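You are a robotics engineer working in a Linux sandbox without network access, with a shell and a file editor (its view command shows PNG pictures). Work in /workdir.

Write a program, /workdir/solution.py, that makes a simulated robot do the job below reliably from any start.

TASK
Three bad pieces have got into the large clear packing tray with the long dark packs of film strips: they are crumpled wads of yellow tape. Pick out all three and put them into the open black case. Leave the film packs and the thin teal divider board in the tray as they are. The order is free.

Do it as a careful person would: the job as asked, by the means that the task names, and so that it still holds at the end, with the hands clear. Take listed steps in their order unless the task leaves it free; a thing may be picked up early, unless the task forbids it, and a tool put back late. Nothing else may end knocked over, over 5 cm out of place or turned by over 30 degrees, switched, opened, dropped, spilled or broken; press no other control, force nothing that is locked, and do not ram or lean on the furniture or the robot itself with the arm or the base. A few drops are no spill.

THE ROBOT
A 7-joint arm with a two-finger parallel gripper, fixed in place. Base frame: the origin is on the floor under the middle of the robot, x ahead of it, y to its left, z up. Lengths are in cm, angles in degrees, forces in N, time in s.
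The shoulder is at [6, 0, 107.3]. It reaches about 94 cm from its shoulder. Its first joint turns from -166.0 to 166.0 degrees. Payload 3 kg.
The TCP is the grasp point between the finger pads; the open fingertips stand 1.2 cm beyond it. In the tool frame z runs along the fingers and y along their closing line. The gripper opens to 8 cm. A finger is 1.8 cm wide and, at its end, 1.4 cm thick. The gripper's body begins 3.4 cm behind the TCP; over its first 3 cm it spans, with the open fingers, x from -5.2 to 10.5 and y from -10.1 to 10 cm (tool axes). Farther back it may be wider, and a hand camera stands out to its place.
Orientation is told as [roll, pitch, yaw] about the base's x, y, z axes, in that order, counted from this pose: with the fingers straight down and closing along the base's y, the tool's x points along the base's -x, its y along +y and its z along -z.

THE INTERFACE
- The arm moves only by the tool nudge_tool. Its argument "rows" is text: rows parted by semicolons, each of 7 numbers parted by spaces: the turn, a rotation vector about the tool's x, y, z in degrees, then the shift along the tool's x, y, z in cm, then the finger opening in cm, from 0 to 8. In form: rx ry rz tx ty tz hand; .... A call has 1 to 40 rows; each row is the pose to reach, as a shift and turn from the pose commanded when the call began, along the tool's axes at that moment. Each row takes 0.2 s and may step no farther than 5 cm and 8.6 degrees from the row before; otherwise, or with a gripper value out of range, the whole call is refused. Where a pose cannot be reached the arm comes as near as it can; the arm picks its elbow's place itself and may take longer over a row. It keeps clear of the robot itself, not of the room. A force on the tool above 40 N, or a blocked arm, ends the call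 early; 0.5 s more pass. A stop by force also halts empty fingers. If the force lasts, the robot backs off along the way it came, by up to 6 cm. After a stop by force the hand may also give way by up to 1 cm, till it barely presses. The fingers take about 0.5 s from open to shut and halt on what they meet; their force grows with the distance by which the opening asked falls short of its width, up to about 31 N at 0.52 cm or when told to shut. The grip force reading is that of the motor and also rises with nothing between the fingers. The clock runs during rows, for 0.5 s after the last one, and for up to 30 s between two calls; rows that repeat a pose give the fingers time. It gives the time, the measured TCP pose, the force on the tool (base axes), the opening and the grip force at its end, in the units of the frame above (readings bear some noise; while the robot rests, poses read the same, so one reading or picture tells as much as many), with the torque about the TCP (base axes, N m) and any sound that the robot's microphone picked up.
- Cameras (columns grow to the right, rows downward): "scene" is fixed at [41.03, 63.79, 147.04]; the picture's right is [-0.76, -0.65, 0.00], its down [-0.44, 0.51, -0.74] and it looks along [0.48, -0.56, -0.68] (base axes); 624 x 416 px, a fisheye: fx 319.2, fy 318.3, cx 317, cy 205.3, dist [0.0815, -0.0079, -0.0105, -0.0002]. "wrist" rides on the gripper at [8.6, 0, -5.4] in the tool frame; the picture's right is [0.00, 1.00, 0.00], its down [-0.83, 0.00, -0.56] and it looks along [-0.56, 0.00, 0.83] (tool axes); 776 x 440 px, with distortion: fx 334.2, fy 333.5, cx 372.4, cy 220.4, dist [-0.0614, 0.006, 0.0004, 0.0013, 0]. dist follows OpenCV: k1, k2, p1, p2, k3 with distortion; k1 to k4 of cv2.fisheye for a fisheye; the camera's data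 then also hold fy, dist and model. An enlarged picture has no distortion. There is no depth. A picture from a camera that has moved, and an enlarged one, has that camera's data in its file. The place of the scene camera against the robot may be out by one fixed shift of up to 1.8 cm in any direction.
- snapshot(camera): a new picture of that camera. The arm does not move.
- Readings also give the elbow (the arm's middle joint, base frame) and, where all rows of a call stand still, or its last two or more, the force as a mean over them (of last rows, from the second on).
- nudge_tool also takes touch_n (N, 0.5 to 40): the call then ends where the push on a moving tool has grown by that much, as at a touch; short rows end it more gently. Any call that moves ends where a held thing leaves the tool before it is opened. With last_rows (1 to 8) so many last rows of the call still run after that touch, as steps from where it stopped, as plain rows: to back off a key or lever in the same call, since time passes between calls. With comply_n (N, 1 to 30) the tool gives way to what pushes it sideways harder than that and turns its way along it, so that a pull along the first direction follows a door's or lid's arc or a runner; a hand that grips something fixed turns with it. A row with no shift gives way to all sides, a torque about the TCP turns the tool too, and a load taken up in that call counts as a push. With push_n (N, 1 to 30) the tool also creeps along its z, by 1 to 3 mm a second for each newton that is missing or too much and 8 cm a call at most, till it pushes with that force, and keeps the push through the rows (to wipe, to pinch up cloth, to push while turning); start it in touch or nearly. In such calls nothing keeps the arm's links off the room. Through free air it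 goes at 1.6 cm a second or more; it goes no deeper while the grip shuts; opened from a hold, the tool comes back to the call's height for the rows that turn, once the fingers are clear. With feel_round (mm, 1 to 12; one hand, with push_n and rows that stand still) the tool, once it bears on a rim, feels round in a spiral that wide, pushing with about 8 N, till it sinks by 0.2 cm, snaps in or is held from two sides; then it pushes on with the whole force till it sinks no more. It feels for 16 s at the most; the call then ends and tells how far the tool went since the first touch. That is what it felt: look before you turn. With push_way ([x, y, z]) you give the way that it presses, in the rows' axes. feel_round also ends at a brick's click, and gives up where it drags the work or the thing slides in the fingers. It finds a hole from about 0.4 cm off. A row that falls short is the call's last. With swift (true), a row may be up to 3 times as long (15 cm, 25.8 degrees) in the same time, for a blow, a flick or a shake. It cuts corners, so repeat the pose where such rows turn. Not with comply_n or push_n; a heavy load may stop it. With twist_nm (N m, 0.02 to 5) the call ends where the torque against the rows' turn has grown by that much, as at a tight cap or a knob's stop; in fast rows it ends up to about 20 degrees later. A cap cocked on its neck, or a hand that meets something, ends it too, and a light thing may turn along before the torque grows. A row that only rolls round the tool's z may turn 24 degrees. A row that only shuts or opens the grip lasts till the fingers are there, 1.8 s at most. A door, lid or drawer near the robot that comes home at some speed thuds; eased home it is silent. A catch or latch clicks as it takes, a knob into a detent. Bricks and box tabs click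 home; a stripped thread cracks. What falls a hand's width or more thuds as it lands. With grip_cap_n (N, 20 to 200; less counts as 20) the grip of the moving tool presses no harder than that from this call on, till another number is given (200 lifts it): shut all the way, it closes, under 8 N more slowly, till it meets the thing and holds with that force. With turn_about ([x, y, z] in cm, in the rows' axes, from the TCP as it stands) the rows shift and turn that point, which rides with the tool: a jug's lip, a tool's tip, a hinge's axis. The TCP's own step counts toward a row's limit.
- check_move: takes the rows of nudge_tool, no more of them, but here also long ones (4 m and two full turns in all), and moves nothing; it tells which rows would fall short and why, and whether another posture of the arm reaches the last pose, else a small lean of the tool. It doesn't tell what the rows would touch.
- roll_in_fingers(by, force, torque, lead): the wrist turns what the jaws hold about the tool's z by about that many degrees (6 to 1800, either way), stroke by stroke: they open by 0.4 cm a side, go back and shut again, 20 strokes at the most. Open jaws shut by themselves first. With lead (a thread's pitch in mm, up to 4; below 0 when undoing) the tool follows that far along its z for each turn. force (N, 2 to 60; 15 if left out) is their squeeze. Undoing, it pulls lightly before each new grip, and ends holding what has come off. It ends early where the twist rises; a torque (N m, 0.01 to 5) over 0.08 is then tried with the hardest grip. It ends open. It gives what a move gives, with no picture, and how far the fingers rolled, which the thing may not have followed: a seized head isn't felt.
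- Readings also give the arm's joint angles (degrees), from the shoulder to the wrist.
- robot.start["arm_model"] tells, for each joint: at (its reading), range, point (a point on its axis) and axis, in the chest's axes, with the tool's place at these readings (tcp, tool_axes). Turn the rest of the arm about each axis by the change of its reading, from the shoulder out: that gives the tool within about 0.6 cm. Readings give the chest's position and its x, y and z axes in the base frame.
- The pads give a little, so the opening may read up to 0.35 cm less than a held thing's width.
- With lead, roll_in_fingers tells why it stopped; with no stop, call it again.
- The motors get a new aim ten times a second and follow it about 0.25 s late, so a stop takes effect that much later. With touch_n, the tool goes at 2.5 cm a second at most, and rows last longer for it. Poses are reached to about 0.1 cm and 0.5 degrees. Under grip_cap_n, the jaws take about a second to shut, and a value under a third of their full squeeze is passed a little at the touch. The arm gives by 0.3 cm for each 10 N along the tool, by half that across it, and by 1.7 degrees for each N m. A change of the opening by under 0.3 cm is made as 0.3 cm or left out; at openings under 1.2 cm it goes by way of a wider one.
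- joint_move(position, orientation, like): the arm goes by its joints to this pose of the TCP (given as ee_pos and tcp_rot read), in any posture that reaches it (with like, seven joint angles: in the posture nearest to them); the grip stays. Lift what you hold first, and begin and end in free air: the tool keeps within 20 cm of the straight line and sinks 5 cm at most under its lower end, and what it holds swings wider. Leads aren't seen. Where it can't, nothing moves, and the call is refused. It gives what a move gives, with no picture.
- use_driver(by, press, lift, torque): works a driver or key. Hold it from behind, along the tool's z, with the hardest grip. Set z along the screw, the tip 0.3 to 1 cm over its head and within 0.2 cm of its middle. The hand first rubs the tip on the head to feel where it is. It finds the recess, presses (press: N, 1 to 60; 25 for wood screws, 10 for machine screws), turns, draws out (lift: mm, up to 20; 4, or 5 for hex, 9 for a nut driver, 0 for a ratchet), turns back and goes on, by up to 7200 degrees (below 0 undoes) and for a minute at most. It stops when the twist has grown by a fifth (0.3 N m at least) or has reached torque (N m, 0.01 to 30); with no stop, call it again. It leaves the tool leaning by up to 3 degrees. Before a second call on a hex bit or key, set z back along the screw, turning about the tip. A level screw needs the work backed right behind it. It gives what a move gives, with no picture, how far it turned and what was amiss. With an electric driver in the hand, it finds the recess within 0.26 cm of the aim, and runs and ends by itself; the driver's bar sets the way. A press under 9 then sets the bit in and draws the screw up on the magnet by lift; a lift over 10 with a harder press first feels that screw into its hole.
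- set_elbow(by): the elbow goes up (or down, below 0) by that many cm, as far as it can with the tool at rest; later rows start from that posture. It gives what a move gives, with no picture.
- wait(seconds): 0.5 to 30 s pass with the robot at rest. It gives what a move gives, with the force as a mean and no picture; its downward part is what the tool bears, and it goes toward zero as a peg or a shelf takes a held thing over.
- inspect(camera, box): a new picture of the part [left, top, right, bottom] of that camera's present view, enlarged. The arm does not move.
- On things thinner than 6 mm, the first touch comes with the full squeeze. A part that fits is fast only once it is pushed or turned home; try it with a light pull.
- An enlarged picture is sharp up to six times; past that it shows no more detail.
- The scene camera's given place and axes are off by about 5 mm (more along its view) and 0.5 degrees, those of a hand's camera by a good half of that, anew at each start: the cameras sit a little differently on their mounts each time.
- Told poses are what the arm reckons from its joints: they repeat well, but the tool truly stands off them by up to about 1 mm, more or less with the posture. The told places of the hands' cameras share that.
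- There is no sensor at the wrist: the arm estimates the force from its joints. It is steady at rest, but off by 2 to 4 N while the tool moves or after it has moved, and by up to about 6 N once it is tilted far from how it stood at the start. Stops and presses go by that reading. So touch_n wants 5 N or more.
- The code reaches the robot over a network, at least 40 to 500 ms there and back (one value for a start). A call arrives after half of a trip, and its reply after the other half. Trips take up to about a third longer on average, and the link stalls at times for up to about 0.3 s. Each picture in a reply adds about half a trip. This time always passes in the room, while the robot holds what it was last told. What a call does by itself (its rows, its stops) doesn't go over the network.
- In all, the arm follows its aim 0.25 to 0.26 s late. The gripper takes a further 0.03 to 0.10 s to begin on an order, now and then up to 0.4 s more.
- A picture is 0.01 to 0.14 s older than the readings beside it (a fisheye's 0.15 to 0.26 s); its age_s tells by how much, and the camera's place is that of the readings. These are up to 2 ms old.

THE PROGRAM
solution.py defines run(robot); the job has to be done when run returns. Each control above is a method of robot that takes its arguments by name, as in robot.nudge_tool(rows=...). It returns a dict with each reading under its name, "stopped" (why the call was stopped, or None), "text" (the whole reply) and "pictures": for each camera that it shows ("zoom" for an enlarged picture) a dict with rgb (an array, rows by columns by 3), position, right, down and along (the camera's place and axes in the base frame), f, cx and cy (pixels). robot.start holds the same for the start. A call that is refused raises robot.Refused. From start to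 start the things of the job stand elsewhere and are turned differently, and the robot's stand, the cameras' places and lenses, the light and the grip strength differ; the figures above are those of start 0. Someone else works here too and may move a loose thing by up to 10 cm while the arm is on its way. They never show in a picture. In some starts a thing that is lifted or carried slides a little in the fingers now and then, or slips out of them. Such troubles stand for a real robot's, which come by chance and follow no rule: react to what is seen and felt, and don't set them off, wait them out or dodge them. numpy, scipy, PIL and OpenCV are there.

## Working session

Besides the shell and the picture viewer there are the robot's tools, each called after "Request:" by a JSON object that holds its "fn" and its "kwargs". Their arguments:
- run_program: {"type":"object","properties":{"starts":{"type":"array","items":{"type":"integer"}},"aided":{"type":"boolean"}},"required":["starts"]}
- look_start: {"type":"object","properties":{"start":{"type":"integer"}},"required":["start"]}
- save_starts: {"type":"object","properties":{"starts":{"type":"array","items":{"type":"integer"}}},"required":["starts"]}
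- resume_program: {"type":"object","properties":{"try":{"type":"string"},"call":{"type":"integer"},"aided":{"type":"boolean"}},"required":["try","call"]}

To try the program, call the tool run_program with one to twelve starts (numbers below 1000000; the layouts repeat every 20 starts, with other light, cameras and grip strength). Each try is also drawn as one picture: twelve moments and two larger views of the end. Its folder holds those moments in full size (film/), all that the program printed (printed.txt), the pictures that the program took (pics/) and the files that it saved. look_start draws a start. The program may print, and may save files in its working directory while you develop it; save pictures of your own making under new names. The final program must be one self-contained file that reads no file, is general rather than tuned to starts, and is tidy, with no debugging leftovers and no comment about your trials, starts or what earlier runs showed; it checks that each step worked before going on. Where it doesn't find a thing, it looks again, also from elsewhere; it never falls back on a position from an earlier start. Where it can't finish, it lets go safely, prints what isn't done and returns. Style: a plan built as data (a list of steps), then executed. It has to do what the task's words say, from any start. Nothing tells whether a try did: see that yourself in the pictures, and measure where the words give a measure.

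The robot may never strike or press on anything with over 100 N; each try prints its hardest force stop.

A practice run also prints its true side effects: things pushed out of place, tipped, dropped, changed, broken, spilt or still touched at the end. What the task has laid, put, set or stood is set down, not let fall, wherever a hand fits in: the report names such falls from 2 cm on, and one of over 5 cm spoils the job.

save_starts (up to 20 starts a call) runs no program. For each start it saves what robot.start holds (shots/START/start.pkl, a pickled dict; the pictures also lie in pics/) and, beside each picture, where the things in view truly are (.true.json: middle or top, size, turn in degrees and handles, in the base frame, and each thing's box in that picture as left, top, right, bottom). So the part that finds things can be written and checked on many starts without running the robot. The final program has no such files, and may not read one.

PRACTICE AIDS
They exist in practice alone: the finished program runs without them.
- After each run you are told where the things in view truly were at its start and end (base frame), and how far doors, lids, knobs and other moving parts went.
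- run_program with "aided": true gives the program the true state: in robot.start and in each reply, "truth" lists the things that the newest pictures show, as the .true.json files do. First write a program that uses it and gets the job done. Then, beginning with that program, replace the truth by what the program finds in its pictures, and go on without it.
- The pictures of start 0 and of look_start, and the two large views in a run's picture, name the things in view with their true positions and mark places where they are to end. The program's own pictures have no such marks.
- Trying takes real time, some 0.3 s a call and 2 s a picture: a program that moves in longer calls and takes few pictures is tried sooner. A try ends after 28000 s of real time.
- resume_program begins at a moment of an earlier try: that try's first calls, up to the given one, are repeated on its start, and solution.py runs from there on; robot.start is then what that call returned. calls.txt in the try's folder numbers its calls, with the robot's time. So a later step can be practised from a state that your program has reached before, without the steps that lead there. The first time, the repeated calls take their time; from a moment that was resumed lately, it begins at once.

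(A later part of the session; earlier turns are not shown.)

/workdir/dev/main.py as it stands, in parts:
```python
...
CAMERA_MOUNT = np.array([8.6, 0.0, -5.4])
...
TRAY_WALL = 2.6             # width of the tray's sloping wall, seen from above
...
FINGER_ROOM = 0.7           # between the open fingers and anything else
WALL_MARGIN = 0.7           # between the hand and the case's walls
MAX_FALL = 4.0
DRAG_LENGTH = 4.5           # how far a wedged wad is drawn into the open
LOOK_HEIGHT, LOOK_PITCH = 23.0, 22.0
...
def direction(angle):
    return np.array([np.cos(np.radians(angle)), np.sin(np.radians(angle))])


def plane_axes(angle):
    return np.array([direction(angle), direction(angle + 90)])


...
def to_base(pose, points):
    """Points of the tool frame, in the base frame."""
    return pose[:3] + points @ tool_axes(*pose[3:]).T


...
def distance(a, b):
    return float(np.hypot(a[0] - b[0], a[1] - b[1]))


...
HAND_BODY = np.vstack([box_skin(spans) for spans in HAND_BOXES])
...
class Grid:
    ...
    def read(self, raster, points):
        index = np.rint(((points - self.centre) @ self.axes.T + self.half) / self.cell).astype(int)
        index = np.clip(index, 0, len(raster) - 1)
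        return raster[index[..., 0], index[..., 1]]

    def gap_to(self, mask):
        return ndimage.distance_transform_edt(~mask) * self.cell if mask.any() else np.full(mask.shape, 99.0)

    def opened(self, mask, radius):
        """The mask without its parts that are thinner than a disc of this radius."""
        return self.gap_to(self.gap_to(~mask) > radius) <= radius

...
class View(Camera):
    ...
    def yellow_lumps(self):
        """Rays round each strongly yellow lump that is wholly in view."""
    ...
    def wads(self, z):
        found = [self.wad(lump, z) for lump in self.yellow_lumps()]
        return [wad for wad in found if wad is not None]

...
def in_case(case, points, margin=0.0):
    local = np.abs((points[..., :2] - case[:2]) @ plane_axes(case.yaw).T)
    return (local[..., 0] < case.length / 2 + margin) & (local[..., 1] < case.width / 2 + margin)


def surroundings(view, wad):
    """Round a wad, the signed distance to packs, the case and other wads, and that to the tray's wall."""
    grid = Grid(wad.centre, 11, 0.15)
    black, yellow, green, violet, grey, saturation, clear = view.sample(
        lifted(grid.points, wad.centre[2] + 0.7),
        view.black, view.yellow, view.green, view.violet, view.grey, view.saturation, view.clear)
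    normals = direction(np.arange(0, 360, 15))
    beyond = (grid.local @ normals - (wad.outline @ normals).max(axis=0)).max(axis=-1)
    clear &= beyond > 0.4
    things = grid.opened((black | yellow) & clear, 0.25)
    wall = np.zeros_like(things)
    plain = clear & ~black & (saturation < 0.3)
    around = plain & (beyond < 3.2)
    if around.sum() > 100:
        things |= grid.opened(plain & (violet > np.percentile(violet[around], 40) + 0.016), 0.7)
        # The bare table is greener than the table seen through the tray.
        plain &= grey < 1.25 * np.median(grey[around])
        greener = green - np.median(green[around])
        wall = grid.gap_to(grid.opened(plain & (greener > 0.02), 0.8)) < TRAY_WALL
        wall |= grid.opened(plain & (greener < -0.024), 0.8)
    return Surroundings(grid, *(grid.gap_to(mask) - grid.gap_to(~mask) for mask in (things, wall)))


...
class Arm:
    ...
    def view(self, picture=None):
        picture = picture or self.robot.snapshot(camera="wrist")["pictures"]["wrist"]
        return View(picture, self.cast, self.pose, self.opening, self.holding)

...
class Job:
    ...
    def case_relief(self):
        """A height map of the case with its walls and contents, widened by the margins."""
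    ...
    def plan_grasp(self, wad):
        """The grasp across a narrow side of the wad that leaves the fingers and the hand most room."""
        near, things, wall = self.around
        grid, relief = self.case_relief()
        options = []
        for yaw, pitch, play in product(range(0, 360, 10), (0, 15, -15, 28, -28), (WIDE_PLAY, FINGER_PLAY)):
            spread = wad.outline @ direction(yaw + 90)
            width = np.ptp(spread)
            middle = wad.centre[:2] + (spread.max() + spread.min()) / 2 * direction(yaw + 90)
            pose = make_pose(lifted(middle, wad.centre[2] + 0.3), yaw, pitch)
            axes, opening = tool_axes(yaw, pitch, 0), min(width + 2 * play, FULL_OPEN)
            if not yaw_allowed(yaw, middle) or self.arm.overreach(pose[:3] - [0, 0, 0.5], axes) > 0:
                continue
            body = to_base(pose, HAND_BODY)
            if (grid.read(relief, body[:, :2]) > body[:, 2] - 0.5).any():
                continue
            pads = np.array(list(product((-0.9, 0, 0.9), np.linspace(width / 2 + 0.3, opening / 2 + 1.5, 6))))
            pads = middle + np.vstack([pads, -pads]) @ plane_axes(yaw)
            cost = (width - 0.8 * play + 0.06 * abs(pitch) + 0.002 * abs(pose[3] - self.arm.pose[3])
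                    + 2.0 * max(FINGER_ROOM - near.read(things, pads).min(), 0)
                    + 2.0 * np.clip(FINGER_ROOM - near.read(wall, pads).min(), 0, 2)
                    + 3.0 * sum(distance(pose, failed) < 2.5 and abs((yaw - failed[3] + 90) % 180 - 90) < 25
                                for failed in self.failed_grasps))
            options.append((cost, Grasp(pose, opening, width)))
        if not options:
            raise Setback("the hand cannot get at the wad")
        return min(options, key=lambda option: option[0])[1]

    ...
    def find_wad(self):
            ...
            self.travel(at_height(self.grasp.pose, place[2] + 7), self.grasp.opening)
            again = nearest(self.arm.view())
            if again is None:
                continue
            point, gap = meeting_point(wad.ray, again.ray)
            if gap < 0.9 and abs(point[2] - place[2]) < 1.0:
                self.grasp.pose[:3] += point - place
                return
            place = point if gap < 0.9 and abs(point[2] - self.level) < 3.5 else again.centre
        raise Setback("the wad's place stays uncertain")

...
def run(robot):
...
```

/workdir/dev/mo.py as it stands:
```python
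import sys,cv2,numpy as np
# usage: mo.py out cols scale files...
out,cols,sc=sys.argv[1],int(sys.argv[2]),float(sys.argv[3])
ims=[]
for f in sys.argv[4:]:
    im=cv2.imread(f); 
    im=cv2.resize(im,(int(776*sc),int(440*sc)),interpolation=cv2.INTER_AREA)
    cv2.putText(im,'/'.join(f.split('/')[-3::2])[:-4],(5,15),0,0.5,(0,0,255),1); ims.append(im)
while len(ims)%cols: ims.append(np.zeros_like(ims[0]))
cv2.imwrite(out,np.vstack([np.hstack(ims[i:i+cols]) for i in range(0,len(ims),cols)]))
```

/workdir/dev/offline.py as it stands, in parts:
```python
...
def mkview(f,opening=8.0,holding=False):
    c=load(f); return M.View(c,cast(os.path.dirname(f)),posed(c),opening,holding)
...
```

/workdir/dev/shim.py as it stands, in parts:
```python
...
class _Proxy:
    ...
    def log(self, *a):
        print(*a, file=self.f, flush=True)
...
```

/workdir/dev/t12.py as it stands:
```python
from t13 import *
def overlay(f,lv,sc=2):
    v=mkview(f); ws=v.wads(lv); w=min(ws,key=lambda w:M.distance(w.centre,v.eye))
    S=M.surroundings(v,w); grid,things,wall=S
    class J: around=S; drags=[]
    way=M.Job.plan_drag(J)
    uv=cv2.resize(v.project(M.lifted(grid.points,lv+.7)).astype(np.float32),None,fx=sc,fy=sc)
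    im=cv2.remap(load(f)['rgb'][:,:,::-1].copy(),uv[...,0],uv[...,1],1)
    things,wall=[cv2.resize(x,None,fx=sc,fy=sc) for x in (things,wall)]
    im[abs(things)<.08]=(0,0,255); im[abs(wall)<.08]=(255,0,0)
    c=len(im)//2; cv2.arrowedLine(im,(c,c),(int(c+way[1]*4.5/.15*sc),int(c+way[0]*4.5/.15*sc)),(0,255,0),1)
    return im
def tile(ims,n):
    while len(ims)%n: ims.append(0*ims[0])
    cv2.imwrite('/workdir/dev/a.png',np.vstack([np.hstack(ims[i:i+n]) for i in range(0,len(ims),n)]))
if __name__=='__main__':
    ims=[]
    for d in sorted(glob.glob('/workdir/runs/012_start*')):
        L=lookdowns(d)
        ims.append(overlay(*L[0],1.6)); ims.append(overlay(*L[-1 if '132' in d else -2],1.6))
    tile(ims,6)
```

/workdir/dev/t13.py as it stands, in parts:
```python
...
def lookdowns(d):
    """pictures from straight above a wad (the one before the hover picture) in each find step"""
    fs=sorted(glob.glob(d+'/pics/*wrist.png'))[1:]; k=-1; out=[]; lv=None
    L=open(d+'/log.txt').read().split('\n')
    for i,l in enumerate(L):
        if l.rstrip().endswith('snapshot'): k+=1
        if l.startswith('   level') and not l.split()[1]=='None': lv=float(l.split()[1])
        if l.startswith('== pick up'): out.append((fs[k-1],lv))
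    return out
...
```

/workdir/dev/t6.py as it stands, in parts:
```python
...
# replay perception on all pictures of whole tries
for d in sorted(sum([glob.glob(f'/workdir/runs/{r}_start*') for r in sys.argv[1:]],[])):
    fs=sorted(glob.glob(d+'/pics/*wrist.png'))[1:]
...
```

View /workdir/dev/a.png

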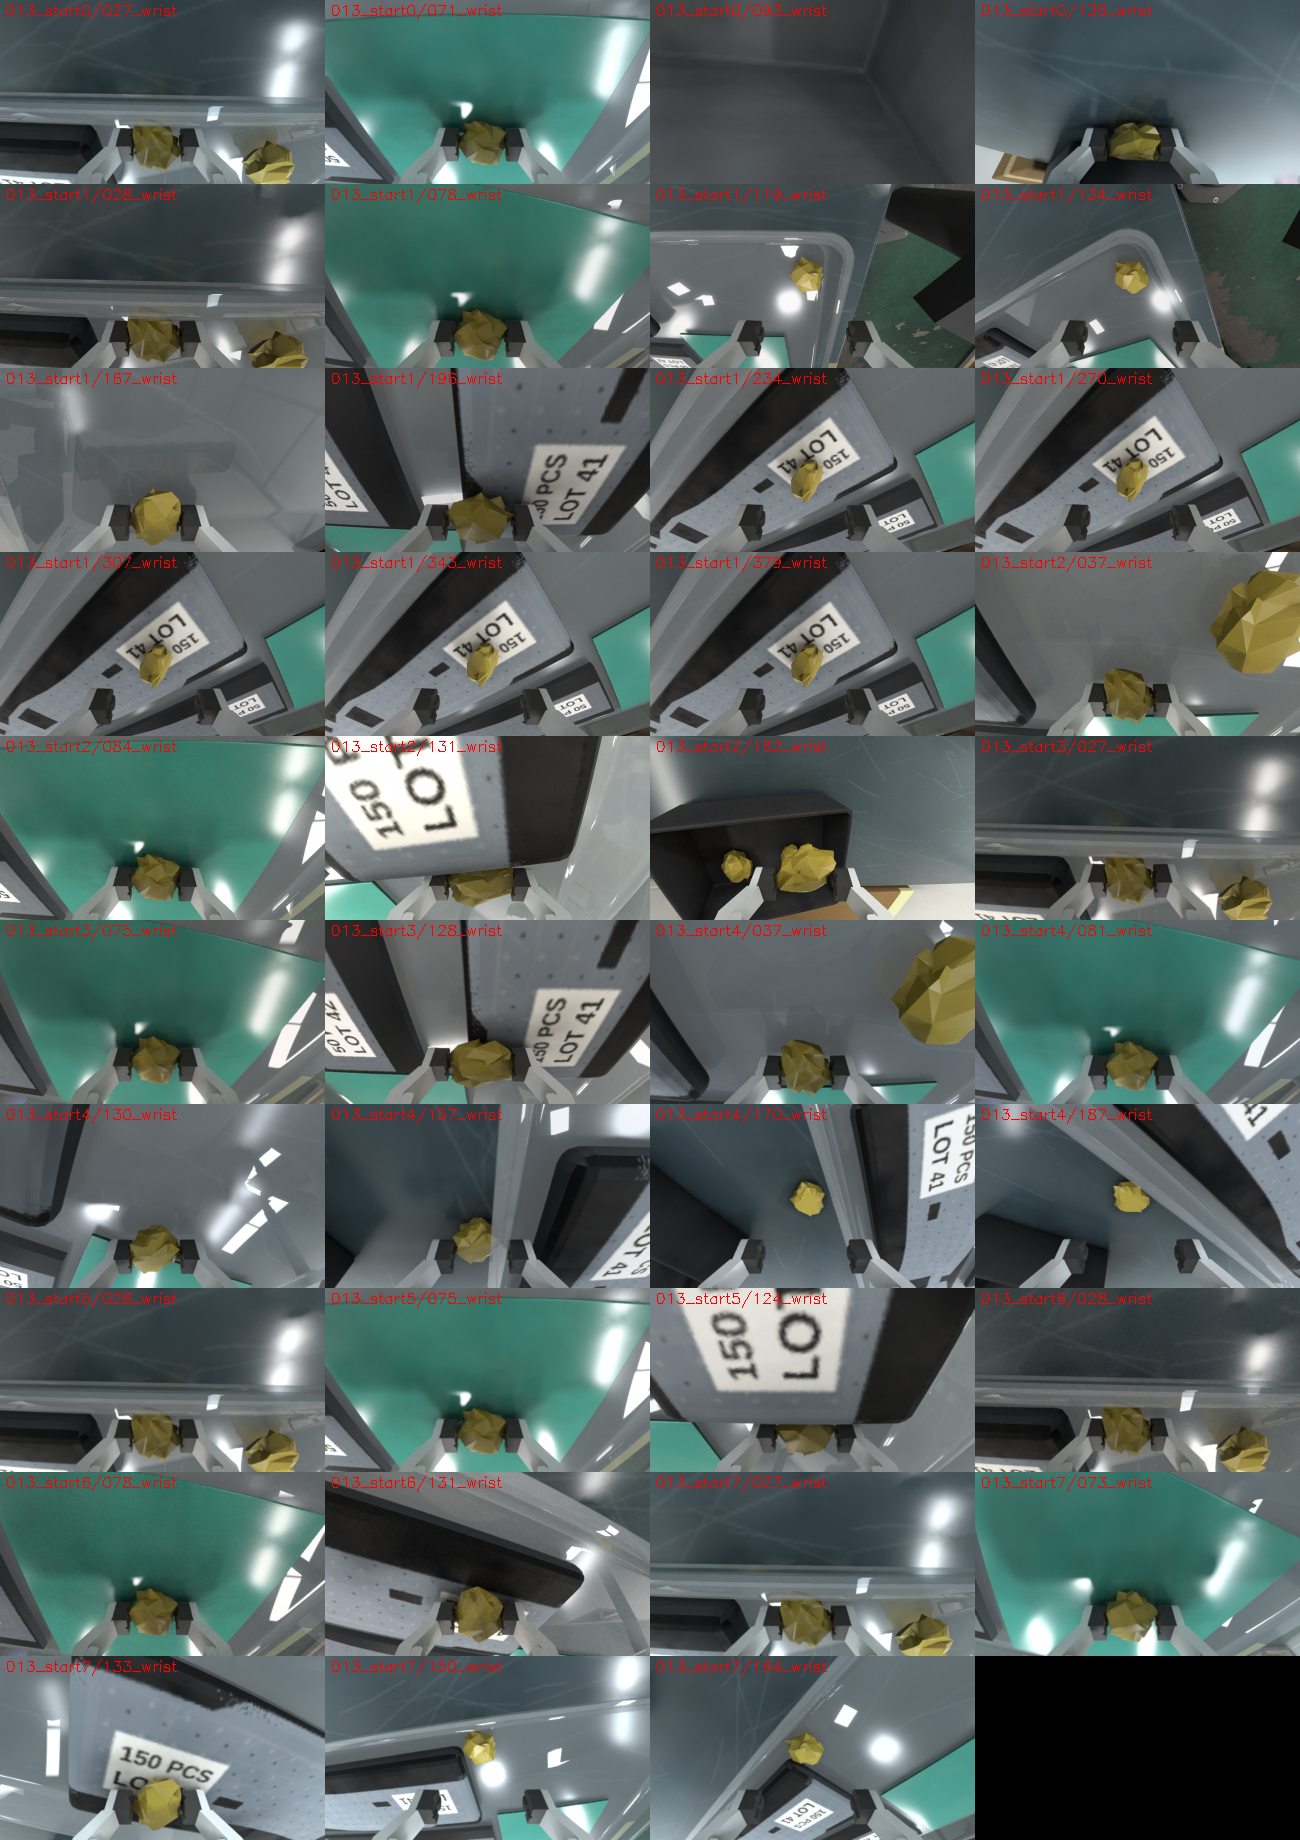

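```bash
cd /workdir/dev; cat > t15.py <<'E'
from t12 import *
import re,ast
from itertools import product
def picks(d):
    fs=sorted(glob.glob(d+'/pics/*wrist.png'))[1:]; k=-1; out=[]; cur=None
    for l in open(d+'/log.txt'):
        if l.rstrip().endswith('snapshot'): k+=1
        if l.startswith('   level') and not l.split()[1]=='None':
            lv=float(l.split()[1]); g=l.split('grasp')[1].strip()
            if cur: out.append(cur); cur=None
        if l.startswith('== pick up'): cur=[fs[k-1],lv,ast.literal_eval(g),'ok']
        if l.startswith('!!') and cur: cur[3]=l[12:50]
    return out
if __name__=='__main__':
  ims=[]; ok=[]
  for d in sorted(sum([glob.glob(f'/workdir/runs/{r}_start*') for r in sys.argv[1:]],[])):
    for f,lv,(pose,width),res in picks(d):
        v=mkview(f); ws=v.wads(pose[2]-.3)
        if not ws: print('none',f); continue
        w=min(ws,key=lambda w:M.distance(w.centre,pose))
        g,things,wall=M.surroundings(v,w)
        pads=np.array(list(product((-0.9,0,0.9),np.linspace(width/2+.3,width/2+.8+1.5,6)))); pads=pose[:2]+np.vstack([pads,-pads])@M.plane_axes(pose[3])
        t,wl=g.read(things,pads).min(),g.read(wall,pads).min()
        if res!='ok' or min(t,wl)<0:
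            print(f[14:-10],'%.1f %.1f'%(t,wl),res.strip())
            im=overlay(f,pose[2]-.3,1.6)
            for p in pads: q=((p-g.centre+11)/.15*1.6).astype(int); cv2.circle(im,(int(q[1]),int(q[0])),1,(255,0,255),-1)
            cv2.putText(im,f[19:-10].replace('/pics','')+' '+res[:2],(3,14),0,.45,(0,255,255)); ims.append(im)
        else: ok.append(min(t,wl))
  print(len(ok),np.percentile(ok,[0,10,50]))
  tile(ims,6)
E
python t15.py 013
```

```text
013_start0/pics/085 3.9 99.0 the wad is not between the fingers')
013_start1/pics/092 0.3 -0.5 ok
013_start1/pics/116 2.9 -2.1 the fingers did not get down beside th
013_start1/pics/131 2.7 -2.3 the fingers did not get down beside th
013_start4/pics/145 1.0 5.4 the wad slipped out of the fingers')
013_start4/pics/167 1.5 99.0 the fingers did not get down beside th
013_start4/pics/184 2.1 99.0 the fingers did not get down beside th
013_start6/pics/121 -0.9 3.2 ok
013_start6/pics/150 -0.8 99.0 ok
013_start7/pics/123 -0.4 3.8 ok
013_start7/pics/146 -1.1 0.5 the fingers did not get down beside th
013_start7/pics/161 0.8 -1.9 the fingers did not get down beside th
45 [0.21 0.34 3.87]
```

View /workdir/dev/a.png

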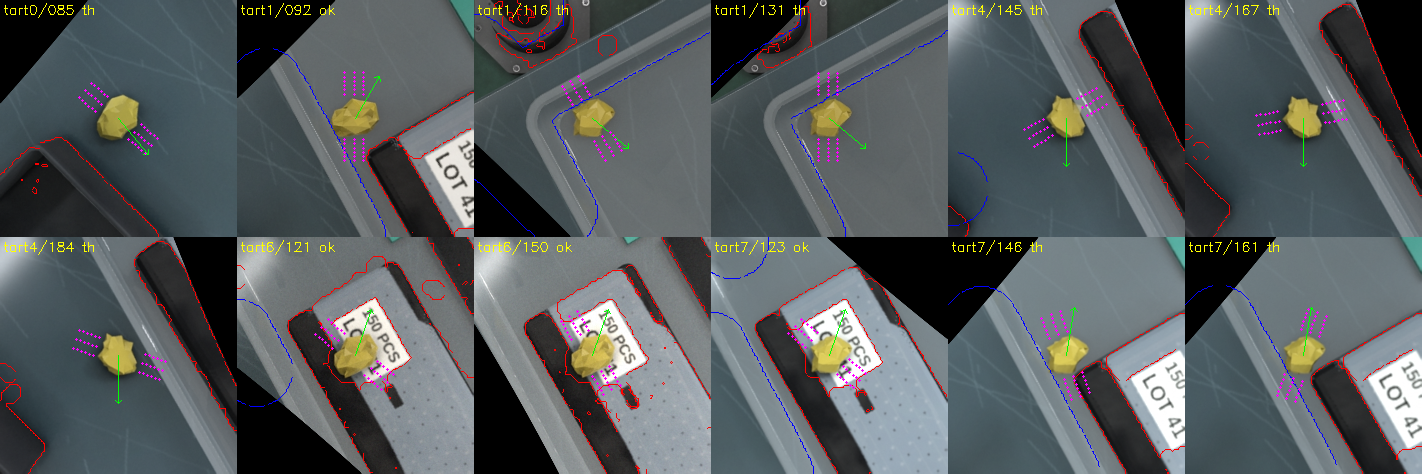

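```bash
cd /workdir/dev; python - <<'E'
s=open('main.py').read()
def rep(a,b):
    global s
    assert s.count(a)==1,(s.count(a),a)
    s=s.replace(a,b)
rep('''        plain &= grey < 1.25 * np.median(grey[around])
        greener = green - np.median(green[around])
        wall = grid.gap_to(grid.opened(plain & (greener > 0.02), 0.8)) < TRAY_WALL
''','''        greener = green - np.median(green[around])
        table = plain & (greener > 0.02) & (grey < 1.25 * np.median(grey[around]))
        wall = grid.gap_to(grid.opened(table, 0.8)) < TRAY_WALL
''')
rep("DRAG_LENGTH = 4.5","DRAG_LENGTH = 4.0")
rep('''        grid, relief = self.case_relief()
        options = []
        for yaw, pitch, play''','''        sight = np.outer(np.linspace(0.3, 1, 10), CAMERA_MOUNT)
        options = []
        for yaw, pitch, play''')
rep('''            body = to_base(pose, HAND_BODY)
            if (grid.read(relief, body[:, :2]) > body[:, 2] - 0.5).any():
                continue
''','''            body = to_base(pose, np.vstack([HAND_BODY, sight]))
            if (in_case(self.case, body, WALL_MARGIN) & (body[:, 2] < self.rim + 0.5)).any():
                continue
''')
rep('''                    + 2.0 * max(FINGER_ROOM - near.read(things, pads).min(), 0)
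''','''                    + 0.3 * (near.read(things, middle - 3.5 * direction(yaw)) < 0)      # would hide the grip
                    + 2.0 * max(FINGER_ROOM - near.read(things, pads).min(), 0)
''')
rep("abs(point[2] - self.level) < 3.5","-1.5 < point[2] - self.level < 7")
open('main.py','w').write(s)
E
python t15.py 013 | head -20
python - <<'E'
import glob,re
for d in sorted(glob.glob('/workdir/runs/01[0-3]_start*')):
    seqs=[];cur=None;step=''
    for l in open(d+'/log.txt'):
        if l.startswith('=='): step=l[3:8]
        m=re.search(r' w ([\d.]+) F',l)
        if m and step in('pick ','carry','set w'):
            w=float(m[1])
            if step=='pick ' and 'rows 2 ' in l: cur=[w]; 
            elif cur is not None:
                if w>cur[-1]+1.0 : seqs.append(cur);cur=None
                else:
                    cur.append(w)
                    if w<1: seqs.append(cur);cur=None
    for q in seqs:
        if max(q)-min(q)>0.15: print(d[14:],q)
E
```

```text
013_start0/pics/085 3.9 99.0 the wad is not between the fingers')
013_start1/pics/092 0.3 -0.5 ok
013_start1/pics/116 2.9 -2.1 the fingers did not get down beside th
013_start1/pics/131 2.7 -2.3 the fingers did not get down beside th
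013_start4/pics/145 1.0 -1.5 the wad slipped out of the fingers')
013_start4/pics/167 1.5 -1.5 the fingers did not get down beside th
013_start4/pics/184 2.1 -1.2 the fingers did not get down beside th
013_start6/pics/121 -0.9 3.2 ok
013_start6/pics/150 -0.8 99.0 ok
013_start7/pics/123 -0.4 3.8 ok
013_start7/pics/146 -1.1 0.5 the fingers did not get down beside th
013_start7/pics/161 0.8 -1.9 the fingers did not get down beside th
45 [0.21 0.34 3.  ]
011_start119 [4.11, 3.92, 3.92, 3.85, 3.85]
012_start129 [3.41, 3.22, 3.22, 3.22, 3.22]
012_start132 [3.45, 3.43, 0.0]
013_start0 [3.67, 3.67, 3.67, 3.36]
013_start1 [4.37, 4.37, 0.0]
013_start2 [4.52, 4.52, 4.52, 4.42, 4.14, 4.14, 0.0]
013_start4 [3.88, 0.0]
```

View /workdir/dev/a.png

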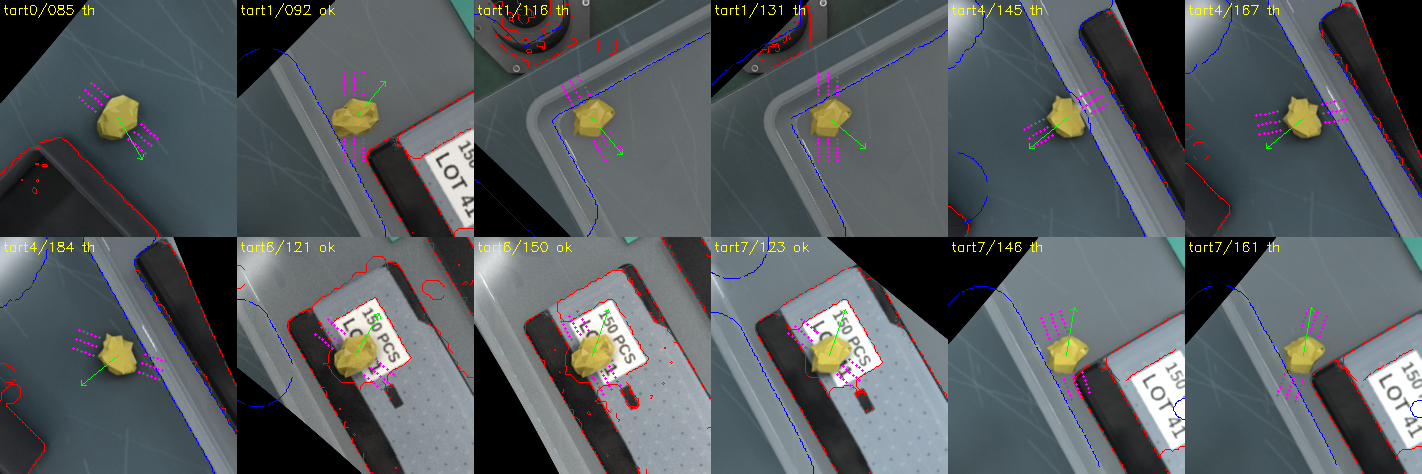

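```bash
cd /workdir/dev; sed -i 's/^AWK = .*/AWK = [(2.3, -1.2, 4.5), (9, -2.6, 5.5), (14, -2.2, 5.5), (11, 4, 5.5), (12, -7.2, 4.5), (-3, -7.0, 5.5), (-18.0, -0.5, 5.5), (9, 11, 5.5), (-12, 25, 5.5), (-19, 14, 5.5), None, None, None]/' shim2.py; cat main.py shim2.py shim.py > ../solution.py
```

```text
(no output)
```

Request:
{"fn": "run_program", "kwargs": {"starts": [8,9,10,11,12,13,14,15], "aided": true}}

```text
start 8: the program ran to its end; ended at 372 s after 189 calls; force stops 0; side effects: none; picture: runs/014_start8/film.png
truly, at the start (base frame, cm): wad of used tape middle [50.9, 33.9, 76.2], turned -45.0 degrees; storage case middle [84.1, 14.9, 78.3], turned 45.0 degrees; wad of used tape middle [43.9, 50.8, 76.3], turned -45.0 degrees; wad of used tape middle [61.5, 36.1, 76.1], turned -45.0 degrees
truly, at the end (base frame, cm): wad of used tape middle [85.8, 19.0, 76.2], turned 137.0 degrees; storage case middle [84.1, 14.9, 78.3], turned 45.0 degrees; wad of used tape middle [83.4, 10.1, 76.0], turned 67.0 degrees; divider board middle [43.6, 52.6, 75.0], turned -59.0 degrees
TEST drop (9, -2.6, 5.5) [70.3 37.8]
carry wad 1 to the case: test
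TEST drop (11, 4, 5.5) [68.9 44.6]
carry wad 2 to the case: test
TEST drop (2.3, -1.2, 4.5) [63.8 35.8]
carry wad 3 to the case: test
pick up wad 3: the fingers did not get down beside the wad
pick up wad 3: the fingers did not get down beside the wad
Done: 3 wads are in the case.

start 9: the program ran to its end; ended at 313 s after 150 calls; force stops 0; side effects: none; picture: runs/014_start9/film.png
truly, at the start (base frame, cm): wad of used tape middle [47.4, 30.4, 76.2], turned -45.0 degrees; storage case middle [80.6, 11.3, 78.3], turned 45.0 degrees; wad of used tape middle [40.4, 47.3, 76.3], turned -45.0 degrees; wad of used tape middle [58.0, 32.6, 76.1], turned -45.0 degrees; divider board middle [40.0, 49.0, 75.0], turned -59.0 degrees
truly, at the end (base frame, cm): wad of used tape middle [79.2, 6.7, 76.2], turned -35.0 degrees; storage case middle [80.6, 11.3, 78.3], turned 45.0 degrees; wad of used tape middle [82.2, 16.0, 75.9], turned -62.0 degrees; wad of used tape middle [86.2, 12.0, 76.1], turned -146.0 degrees; divider board middle [40.1, 49.0, 75.0], turned -59.0 degrees
TEST drop (9, 11, 5.5) [60.7 46.5]
carry wad 1 to the case: test
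TEST drop (9, -2.6, 5.5) [67.2 34.6]
carry wad 2 to the case: test
TEST drop (-19, 14, 5.5) [34.7 35.5]
carry wad 3 to the case: test
Done: 3 wads are in the case.

start 10: the program ran to its end; ended at 417 s after 244 calls; force stops 0; side effects: none; picture: runs/014_start10/film.png
truly, at the start (base frame, cm): wad of used tape middle [47.4, 23.3, 76.2], turned -45.0 degrees; storage case middle [80.6, 4.2, 78.3], turned 45.0 degrees; wad of used tape middle [40.4, 40.2, 76.3], turned -45.0 degrees; wad of used tape middle [58.0, 25.5, 76.1], turned -45.0 degrees; divider board middle [40.1, 41.9, 75.0], turned -59.0 degrees
truly, at the end (base frame, cm): wad of used tape middle [79.1, -0.3, 76.2], turned -48.0 degrees; storage case middle [80.6, 4.3, 78.3], turned 45.0 degrees; wad of used tape middle [85.2, 5.1, 76.0], turned -24.0 degrees; wad of used tape middle [81.7, 9.1, 76.0], turned -44.0 degrees; divider board middle [40.1, 41.9, 75.0], turned -59.0 degrees
TEST drop (14, -2.2, 5.5) [71.1 30.1]
carry wad 1 to the case: test
TEST drop None [53.6 28.4]
carry wad 2 to the case: test
pick up wad 3: the wad is not between the fingers
pick up wad 3: the fingers did not get down beside the wad
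pick up wad 3: the fingers did not get down beside the wad
TEST drop (-3, -7.0, 5.5) [58.6 17.7]
carry wad 3 to the case: test
Done: 3 wads are in the case.

start 11: the program ran to its end; ended at 354 s after 181 calls; force stops 1, the hardest at 40 N; side effects: none; picture: runs/014_start11/film.png
truly, at the start (base frame, cm): wad of used tape middle [43.8, 33.9, 76.2], turned -45.0 degrees; storage case middle [77.1, 14.9, 78.3], turned 45.0 degrees; wad of used tape middle [36.8, 50.8, 76.3], turned -45.0 degrees; wad of used tape middle [54.5, 36.1, 76.1], turned -45.0 degrees
truly, at the end (base frame, cm): wad of used tape middle [81.7, 16.6, 76.2], turned -124.0 degrees; storage case middle [77.1, 14.9, 78.3], turned 45.0 degrees; wad of used tape middle [72.2, 14.4, 76.6], turned -36.0 degrees; wad of used tape middle [76.2, 8.2, 76.1], turned -25.0 degrees; divider board middle [36.5, 52.6, 75.0], turned -59.0 degrees
TEST drop (9, 11, 5.5) [56.7 50. ]
carry wad 1 to the case: test
TEST drop (-18.0, -0.5, 5.5) [38.7 26.9]
carry wad 2 to the case: test
pick up wad 2: the fingers did not get down beside the wad
pick up wad 3: the fingers did not get down beside the wad
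TEST drop None [51.1 24.3]
carry wad 3 to the case: test
Done: 3 wads are in the case.

start 12: the program ran to its end; ended at 485 s after 299 calls; force stops 1, the hardest at 40 N; side effects: none; picture: runs/014_start12/film.png
truly, at the start (base frame, cm): wad of used tape middle [50.9, 33.9, 76.2], turned -45.0 degrees; storage case middle [84.1, 14.9, 78.3], turned 45.0 degrees; wad of used tape middle [43.9, 50.8, 76.3], turned -45.0 degrees; wad of used tape middle [61.5, 36.1, 76.1], turned -45.0 degrees; divider board middle [43.6, 52.5, 75.0], turned -59.0 degrees
truly, at the end (base frame, cm): wad of used tape middle [85.8, 18.9, 76.2], turned 124.0 degrees; storage case middle [84.1, 14.9, 78.3], turned 45.0 degrees; wad of used tape middle [76.0, 41.8, 76.6], turned 29.0 degrees; thick film pack middle [82.9, 55.2, 76.2]; packing tray middle [68.5, 57.5, 76.2], turned -61.0 degrees; thin film pack middle [72.4, 70.9, 75.3], its own corners [[56.3, 53.1, 75.3], [95.8, 76.8, 75.3], [88.6, 88.8, 75.3], [49.1, 65.1, 75.3]], 100% lying open; divider board middle [44.3, 52.8, 75.0], turned -59.0 degrees
TEST drop (14, -2.2, 5.5) [75.  40.9]
carry wad 1 to the case: test
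carry wad 2 to the case: the wad slipped out of the fingers
pick up wad 3: the wad slipped out of the fingers
pick up wad 3: the fingers did not get down beside the wad
pick up wad 3: the fingers did not get down beside the wad
pick up wad 3: the fingers did not get down beside the wad
pick up wad 3: the fingers did not get down beside the wad
pick up wad 3: the fingers did not get down beside the wad
pick up wad 3: the fingers did not get down beside the wad
Not done: could not pick up wad 3; 2 of 3 wads were seen in the case.

start 13: the program ran to its end; ended at 214 s after 130 calls; force stops 0; side effects: none; picture: runs/014_start13/film.png
truly, at the start (base frame, cm): wad of used tape middle [47.4, 30.4, 76.2], turned -45.0 degrees; storage case middle [80.6, 11.3, 78.3], turned 45.0 degrees; wad of used tape middle [40.4, 47.3, 76.3], turned -45.0 degrees; wad of used tape middle [58.0, 32.6, 76.1], turned -45.0 degrees; divider board middle [40.0, 49.0, 75.0], turned -59.0 degrees
truly, at the end (base frame, cm): wad of used tape middle [79.4, 6.4, 76.2], turned -53.0 degrees; storage case middle [80.6, 11.3, 78.3], turned 45.0 degrees; wad of used tape middle [85.4, 11.7, 76.0], turned -23.0 degrees; wad of used tape middle [81.4, 16.0, 76.1], turned -47.0 degrees; divider board middle [40.1, 49.0, 75.0], turned -59.0 degrees
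TEST drop None [71.4 19.7]
carry wad 1 to the case: test
TEST drop None [52.7 36.1]
carry wad 2 to the case: test
TEST drop (-12, 25, 5.5) [35.4 48.7]
carry wad 3 to the case: test
Done: 3 wads are in the case.

start 14: the program ran to its end; ended at 243 s after 138 calls; force stops 0; side effects: none; picture: runs/014_start14/film.png
truly, at the start (base frame, cm): wad of used tape middle [50.9, 33.9, 76.2], turned -45.0 degrees; storage case middle [84.1, 14.9, 78.3], turned 45.0 degrees; wad of used tape middle [61.5, 36.1, 76.1], turned -45.0 degrees
truly, at the end (base frame, cm): wad of used tape middle [85.6, 19.3, 76.2], turned 135.0 degrees; storage case middle [84.1, 14.9, 78.3], turned 45.0 degrees; wad of used tape middle [82.9, 10.7, 75.9], turned 104.0 degrees; divider board middle [43.6, 52.6, 75.0], turned -59.0 degrees
TEST drop None [75.  23.4]
carry wad 1 to the case: test
TEST drop None [59.  37.3]
carry wad 2 to the case: test
TEST drop (11, 4, 5.5) [68.9 44.4]
carry wad 3 to the case: test
Done: 3 wads are in the case.

start 15: the program ran to its end; ended at 431 s after 337 calls; force stops 0; side effects: none; picture: runs/014_start15/film.png
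truly, at the start (base frame, cm): wad of used tape middle [47.4, 30.4, 76.2], turned -45.0 degrees; storage case middle [80.6, 11.3, 78.3], turned 45.0 degrees; wad of used tape middle [40.4, 47.3, 76.3], turned -45.0 degrees; wad of used tape middle [58.0, 32.5, 76.1], turned -45.0 degrees
truly, at the end (base frame, cm): wad of used tape middle [36.4, 37.6, 77.3], turned -53.0 degrees; storage case middle [80.7, 11.3, 78.3], turned 45.0 degrees; wad of used tape middle [79.4, 6.2, 76.0], turned -22.0 degrees; wad of used tape middle [85.2, 12.2, 76.1], turned -27.0 degrees; divider board middle [40.1, 49.0, 75.0], turned -59.0 degrees; packing tray middle [64.3, 53.5, 76.2], turned -61.0 degrees; thin film pack middle [68.5, 66.7, 75.3], its own corners [[52.3, 49.0, 75.3], [91.9, 72.4, 75.3], [84.8, 84.4, 75.3], [45.2, 61.1, 75.3]], 100% lying open
pick up wad 1: the wad is not between the fingers
TEST drop None [66.5 19.4]
carry wad 1 to the case: test
TEST drop (-19, 14, 5.5) [34.8 35.7]
carry wad 2 to the case: test
find wad 3: the wad's place stays uncertain
find wad 3: the wad's place stays uncertain
find wad 3: the wad's place stays uncertain
find wad 3: the wad's place stays uncertain
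find wad 3: the wad's place stays uncertain
find wad 3: the wad's place stays uncertain
find wad 3: the wad's place stays uncertain
Not done: could not find wad 3; 2 of 3 wads were seen in the case.
```

```bash
cd /workdir/dev; for s in 11 12; do echo "--- $s"; grep -n -B5 -A3 "stopped in row" ../runs/014_start$s/log.txt | grep -B5 -A3 -v "by as much as" | grep -B4 -A2 "stopped in row [0-9]*: [^t]\|force on the tool [^c]" | cut -c1-230; done; grep -B6 -A1 "slipped" ../runs/014_start12/log.txt | cut -c1-230; echo; grep -h "stopped" ../runs/014_start1[12]/log.txt | sed 's/.*stopped in row [0-9]*//' | sort | uniq -c; python t15.py 014
```

```text
--- 11
63-== free wad 1 if it is wedged
64-   level 75.62 case [76.94, 14.85, 45.5, 18.94, 14.04, 81.98] loose [[36.47, 50.92, 75.62]] counted 0 spot None grasp ([33.97, 33.59, 76.6, 190.0, 0.0, 0.0], 5.09)
65-== pick up wad 1
66-44 t74 rows 2  [34.06, 33.55, 80.69] [-0.2, 0.1, -169.8] w 7.67 F [-2.5, 1.3, 0.3] 
67:45 t78 rows 21 T [34.03, 33.61, 76.17] [-0.1, 0.1, -169.8] w 7.67 F [-1.0, -0.4, 1.9] stopped in row 17: the force on the tool passed its limit at 40 N (the
68-46 t79 rows 1  [33.97, 33.52, 76.47] [-0.2, 0.1, -169.8] w 7.67 F [-1.5, 0.4, -1.7] 
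69-47 snapshot
--- 12
302-   level 75.37 case [84.41, 14.81, 45.5, 18.93, 14.06, 81.51] loose [] counted 2 spot [-2.53, 3.13, 77.97, -90.0, 0.0, -8.0] grasp ([75.84, 41.31, 77.43, 90.0, -15.0, 0.0], 4.24)
303-== free wad 3 if it is wedged
304-203 t338 rows 2  [75.96, 41.25, 84.31] [0.0, -14.9, 89.6] w 0.0 F [-0.3, -0.3, -0.1] 
305:204 t342 rows 22 T [75.96, 41.33, 79.53] [0.0, -14.9, 90.1] w 0.0 F [0.0, 1.2, 1.5] stopped in row 19: the force on the tool changed by as much as was ask
306:205 t345 rows 14  [73.02, 40.22, 79.64] [-0.1, -15.3, 90.1] w 0.0 F [0.3, -0.1, -0.1] stopped in row 13: the force on the tool passed its limit at 40 N (the
307-206 t347 rows 6  [73.06, 40.19, 87.33] [-0.3, -15.3, 90.1] w 0.0 F [-1.5, 2.5, 0.2] 
308-207 t350 rows 12  [68.82, 43.7, 90.04] [0.0, 22.1, 148.7] w 8.0 F [-0.3, -0.1, 1.6] 
60 t94 rows 2  [43.88, 50.99, 76.65] [-0.2, 0.0, 130.1] w 3.41 F [-0.5, 1.0, 0.1] 
61 snapshot
62 t96 rows 8  [43.97, 50.99, 87.3] [-0.2, 0.0, 130.0] w 3.41 F [-0.4, 1.2, -0.8] 
   level 75.37 case [84.34, 14.87, 45.5, 18.93, 14.06, 81.51] loose [] counted 1 spot [3.54, 2.35, 77.51, -90.0, 0.0, 14.0] grasp ([43.93, 50.94, 76.06, 130.0, 0.0, 0.0], 3.34)
== carry wad 2 to the case
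63 t98 rows 10  [51.08, 45.76, 87.36] [-0.2, 0.0, 130.1] w 0.0 F [-0.6, 0.4, 0.4] stopped in row 4: the held thing left the tool; the commanded pose is 
!! Setback('the wad slipped out of the fingers')
   level 75.37 case [84.34, 14.87, 45.5, 18.93, 14.06, 81.51] loose [] counted 1 spot [3.54, 2.35, 77.51, -90.0, 0.0, 14.0] grasp ([43.93, 50.94, 76.06, 130.0, 0.0, 0.0], 3.34)
--
108 t179 rows 21 T [75.06, 41.25, 78.59] [-0.7, 14.9, -150.3] w 7.18 F [-0.8, -1.8, 4.5] stopped in row 16: the force on the tool changed by as much as was ask
109 t180 rows 1  [75.0, 41.28, 78.75] [0.4, 15.3, -150.0] w 7.2 F [1.8, 2.1, 1.2] 
110 snapshot
111 t186 rows 2  [74.97, 41.17, 78.86] [0.3, 15.1, -150.3] w 4.51 F [-3.0, -4.1, 3.6] 
112 snapshot
113 t188 rows 7  [74.98, 41.29, 87.25] [0.5, 15.1, -150.0] w 0.0 F [1.2, 1.7, -2.1] 
!! Setback('the wad slipped out of the fingers')
   level 75.37 case [84.36, 14.89, 45.37, 18.93, 14.06, 81.51] loose [] counted 2 spot [-2.53, 3.13, 77.97, -90.0, 0.0, -8.0] grasp ([75.03, 41.26, 78.26, 210.0, 15.0, 0.0], 4.64)

     17 : the force on the tool changed by as much as was ask
     14 : the force on the tool changed by as much as was aske
      2 : the force on the tool passed its limit at 40 N (the
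      1 : the held thing left the tool; the commanded pose is 
014_start10/pics/132 -0.1 -0.8 the wad is not between the fingers')
014_start10/pics/151 -1.3 -3.6 the fingers did not get down beside th
014_start10/pics/199 -1.4 -3.6 the fingers did not get down beside th
014_start10/pics/238 0.1 -0.8 ok
014_start11/pics/102 3.2 -2.4 the fingers did not get down beside th
014_start11/pics/122 -0.1 99.0 ok
014_start11/pics/148 2.4 -2.8 the fingers did not get down beside th
014_start12/pics/125 -0.6 -4.0 the wad slipped out of the fingers')
014_start12/pics/146 -1.3 -3.4 the fingers did not get down beside th
014_start12/pics/169 -1.4 -3.5 the fingers did not get down beside th
014_start12/pics/209 -1.7 -3.6 the fingers did not get down beside th
014_start12/pics/255 -0.9 -2.2 the fingers did not get down beside th
014_start12/pics/294 -1.0 -2.0 the fingers did not get down beside th
014_start12/pics/332 -1.5 -2.8 the fingers did not get down beside th
014_start14/pics/142 -0.6 4.2 ok
014_start15/pics/017 0.1 2.0 the wad is not between the fingers')
014_start8/pics/101 -0.8 -0.2 ok
014_start8/pics/132 -0.8 99.0 ok
014_start8/pics/158 -1.1 0.6 the fingers did not get down beside th
014_start8/pics/175 1.1 -2.0 the fingers did not get down beside th
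014_start9/pics/137 -0.5 -0.6 ok
38 [0.15 0.3  3.76]
```

View /workdir/dev/a.png

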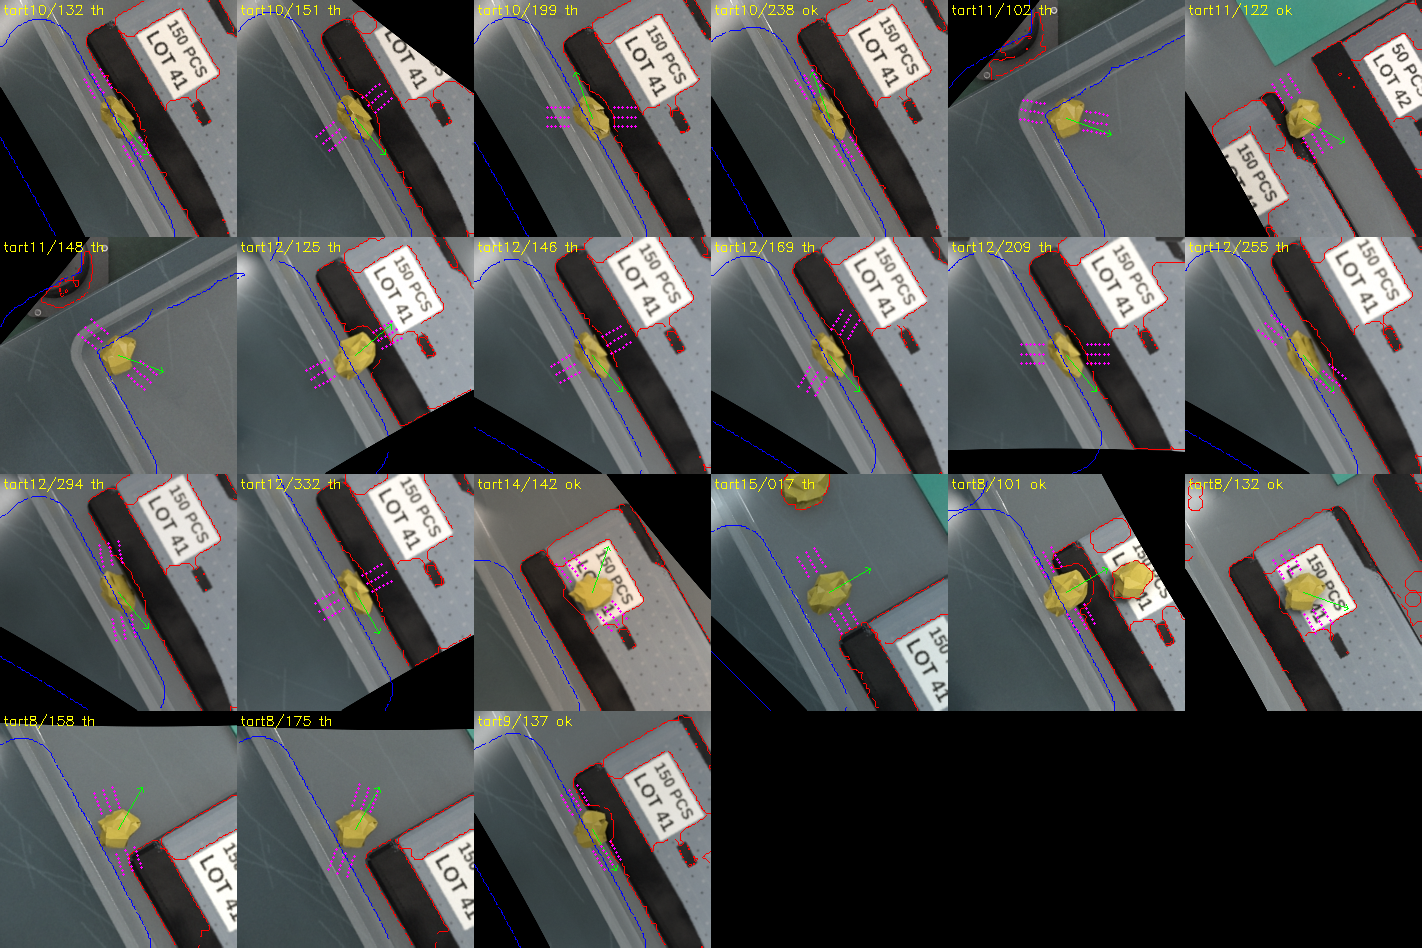

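```bash
cd /workdir/dev; cat > t16.py <<'E'
from t15 import *
import subprocess
def snaps(d):
    fs=sorted(glob.glob(d+'/pics/*wrist.png'))[1:]; k=-1; step=None; out=[]
    for l in open(d+'/log.txt'):
        if l.startswith('=='): step=l[3:].strip(); out.append([step,[],''])
        if l.rstrip().endswith('snapshot'): k+=1; out[-1][1].append(fs[k])
        if l.startswith('!!'): out[-1][2]=l.strip()
    return out
if __name__=='__main__':
    S=snaps('/workdir/runs/014_start15'); fl=[s for s in S if 'uncertain' in s[2]][0][1]
    out=fl[-4:]
    for a,b in zip(fl[-6::2],fl[-5::2]):
        va,vb=mkview(a),mkview(b,5.5); 
        print([(w.centre,w.area) for w in va.wads(76)],[(w.centre,w.area) for w in vb.wads(76)], len(va.yellow_lumps()),len(vb.yellow_lumps()))
    for d in ['012_start132','014_start12','013_start1']:
        S=snaps('/workdir/runs/'+d); i=[i for i,s in enumerate(S) if 'slipped' in s[2]][0]; out+=S[i-1][1]
    S=snaps('/workdir/runs/011_start112'); out+=[s for s in S if s[0]=='pick up wad 3'][-1][1]
    subprocess.run(['python','mo.py','a.png','4','0.5']+out)
E
python t16.py; grep -A6 "== pick up wad 3" ../runs/011_start112/log.txt | cut -c1-120
```

```text
[(array([36.25, 37.68, 76.  ]), 13.712416214380937)] [] 1 1
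[(array([36.24, 37.69, 76.  ]), 13.819518486816378)] [] 1 1
[(array([36.25, 37.7 , 76.  ]), 13.729963652032893)] [] 1 1
== pick up wad 3
62 t114 rows 3  [43.99, 51.13, 80.64] [-0.1, 0.0, 130.3] w 5.01 F [0.6, -0.4, -0.7] 
63 t118 rows 22 T [43.91, 51.13, 76.42] [-0.1, 0.0, 130.3] w 5.01 F [-0.9, 0.3, 1.2] stopped in row 16: the force on the
64 t119 rows 1  [43.89, 51.11, 76.65] [0.2, -0.4, 129.7] w 5.01 F [-0.4, 0.6, -1.0] 
65 snapshot
66 t121 rows 2  [43.9, 51.09, 76.68] [0.2, -0.4, 129.8] w 3.42 F [1.1, -0.3, -1.3] 
67 snapshot
```

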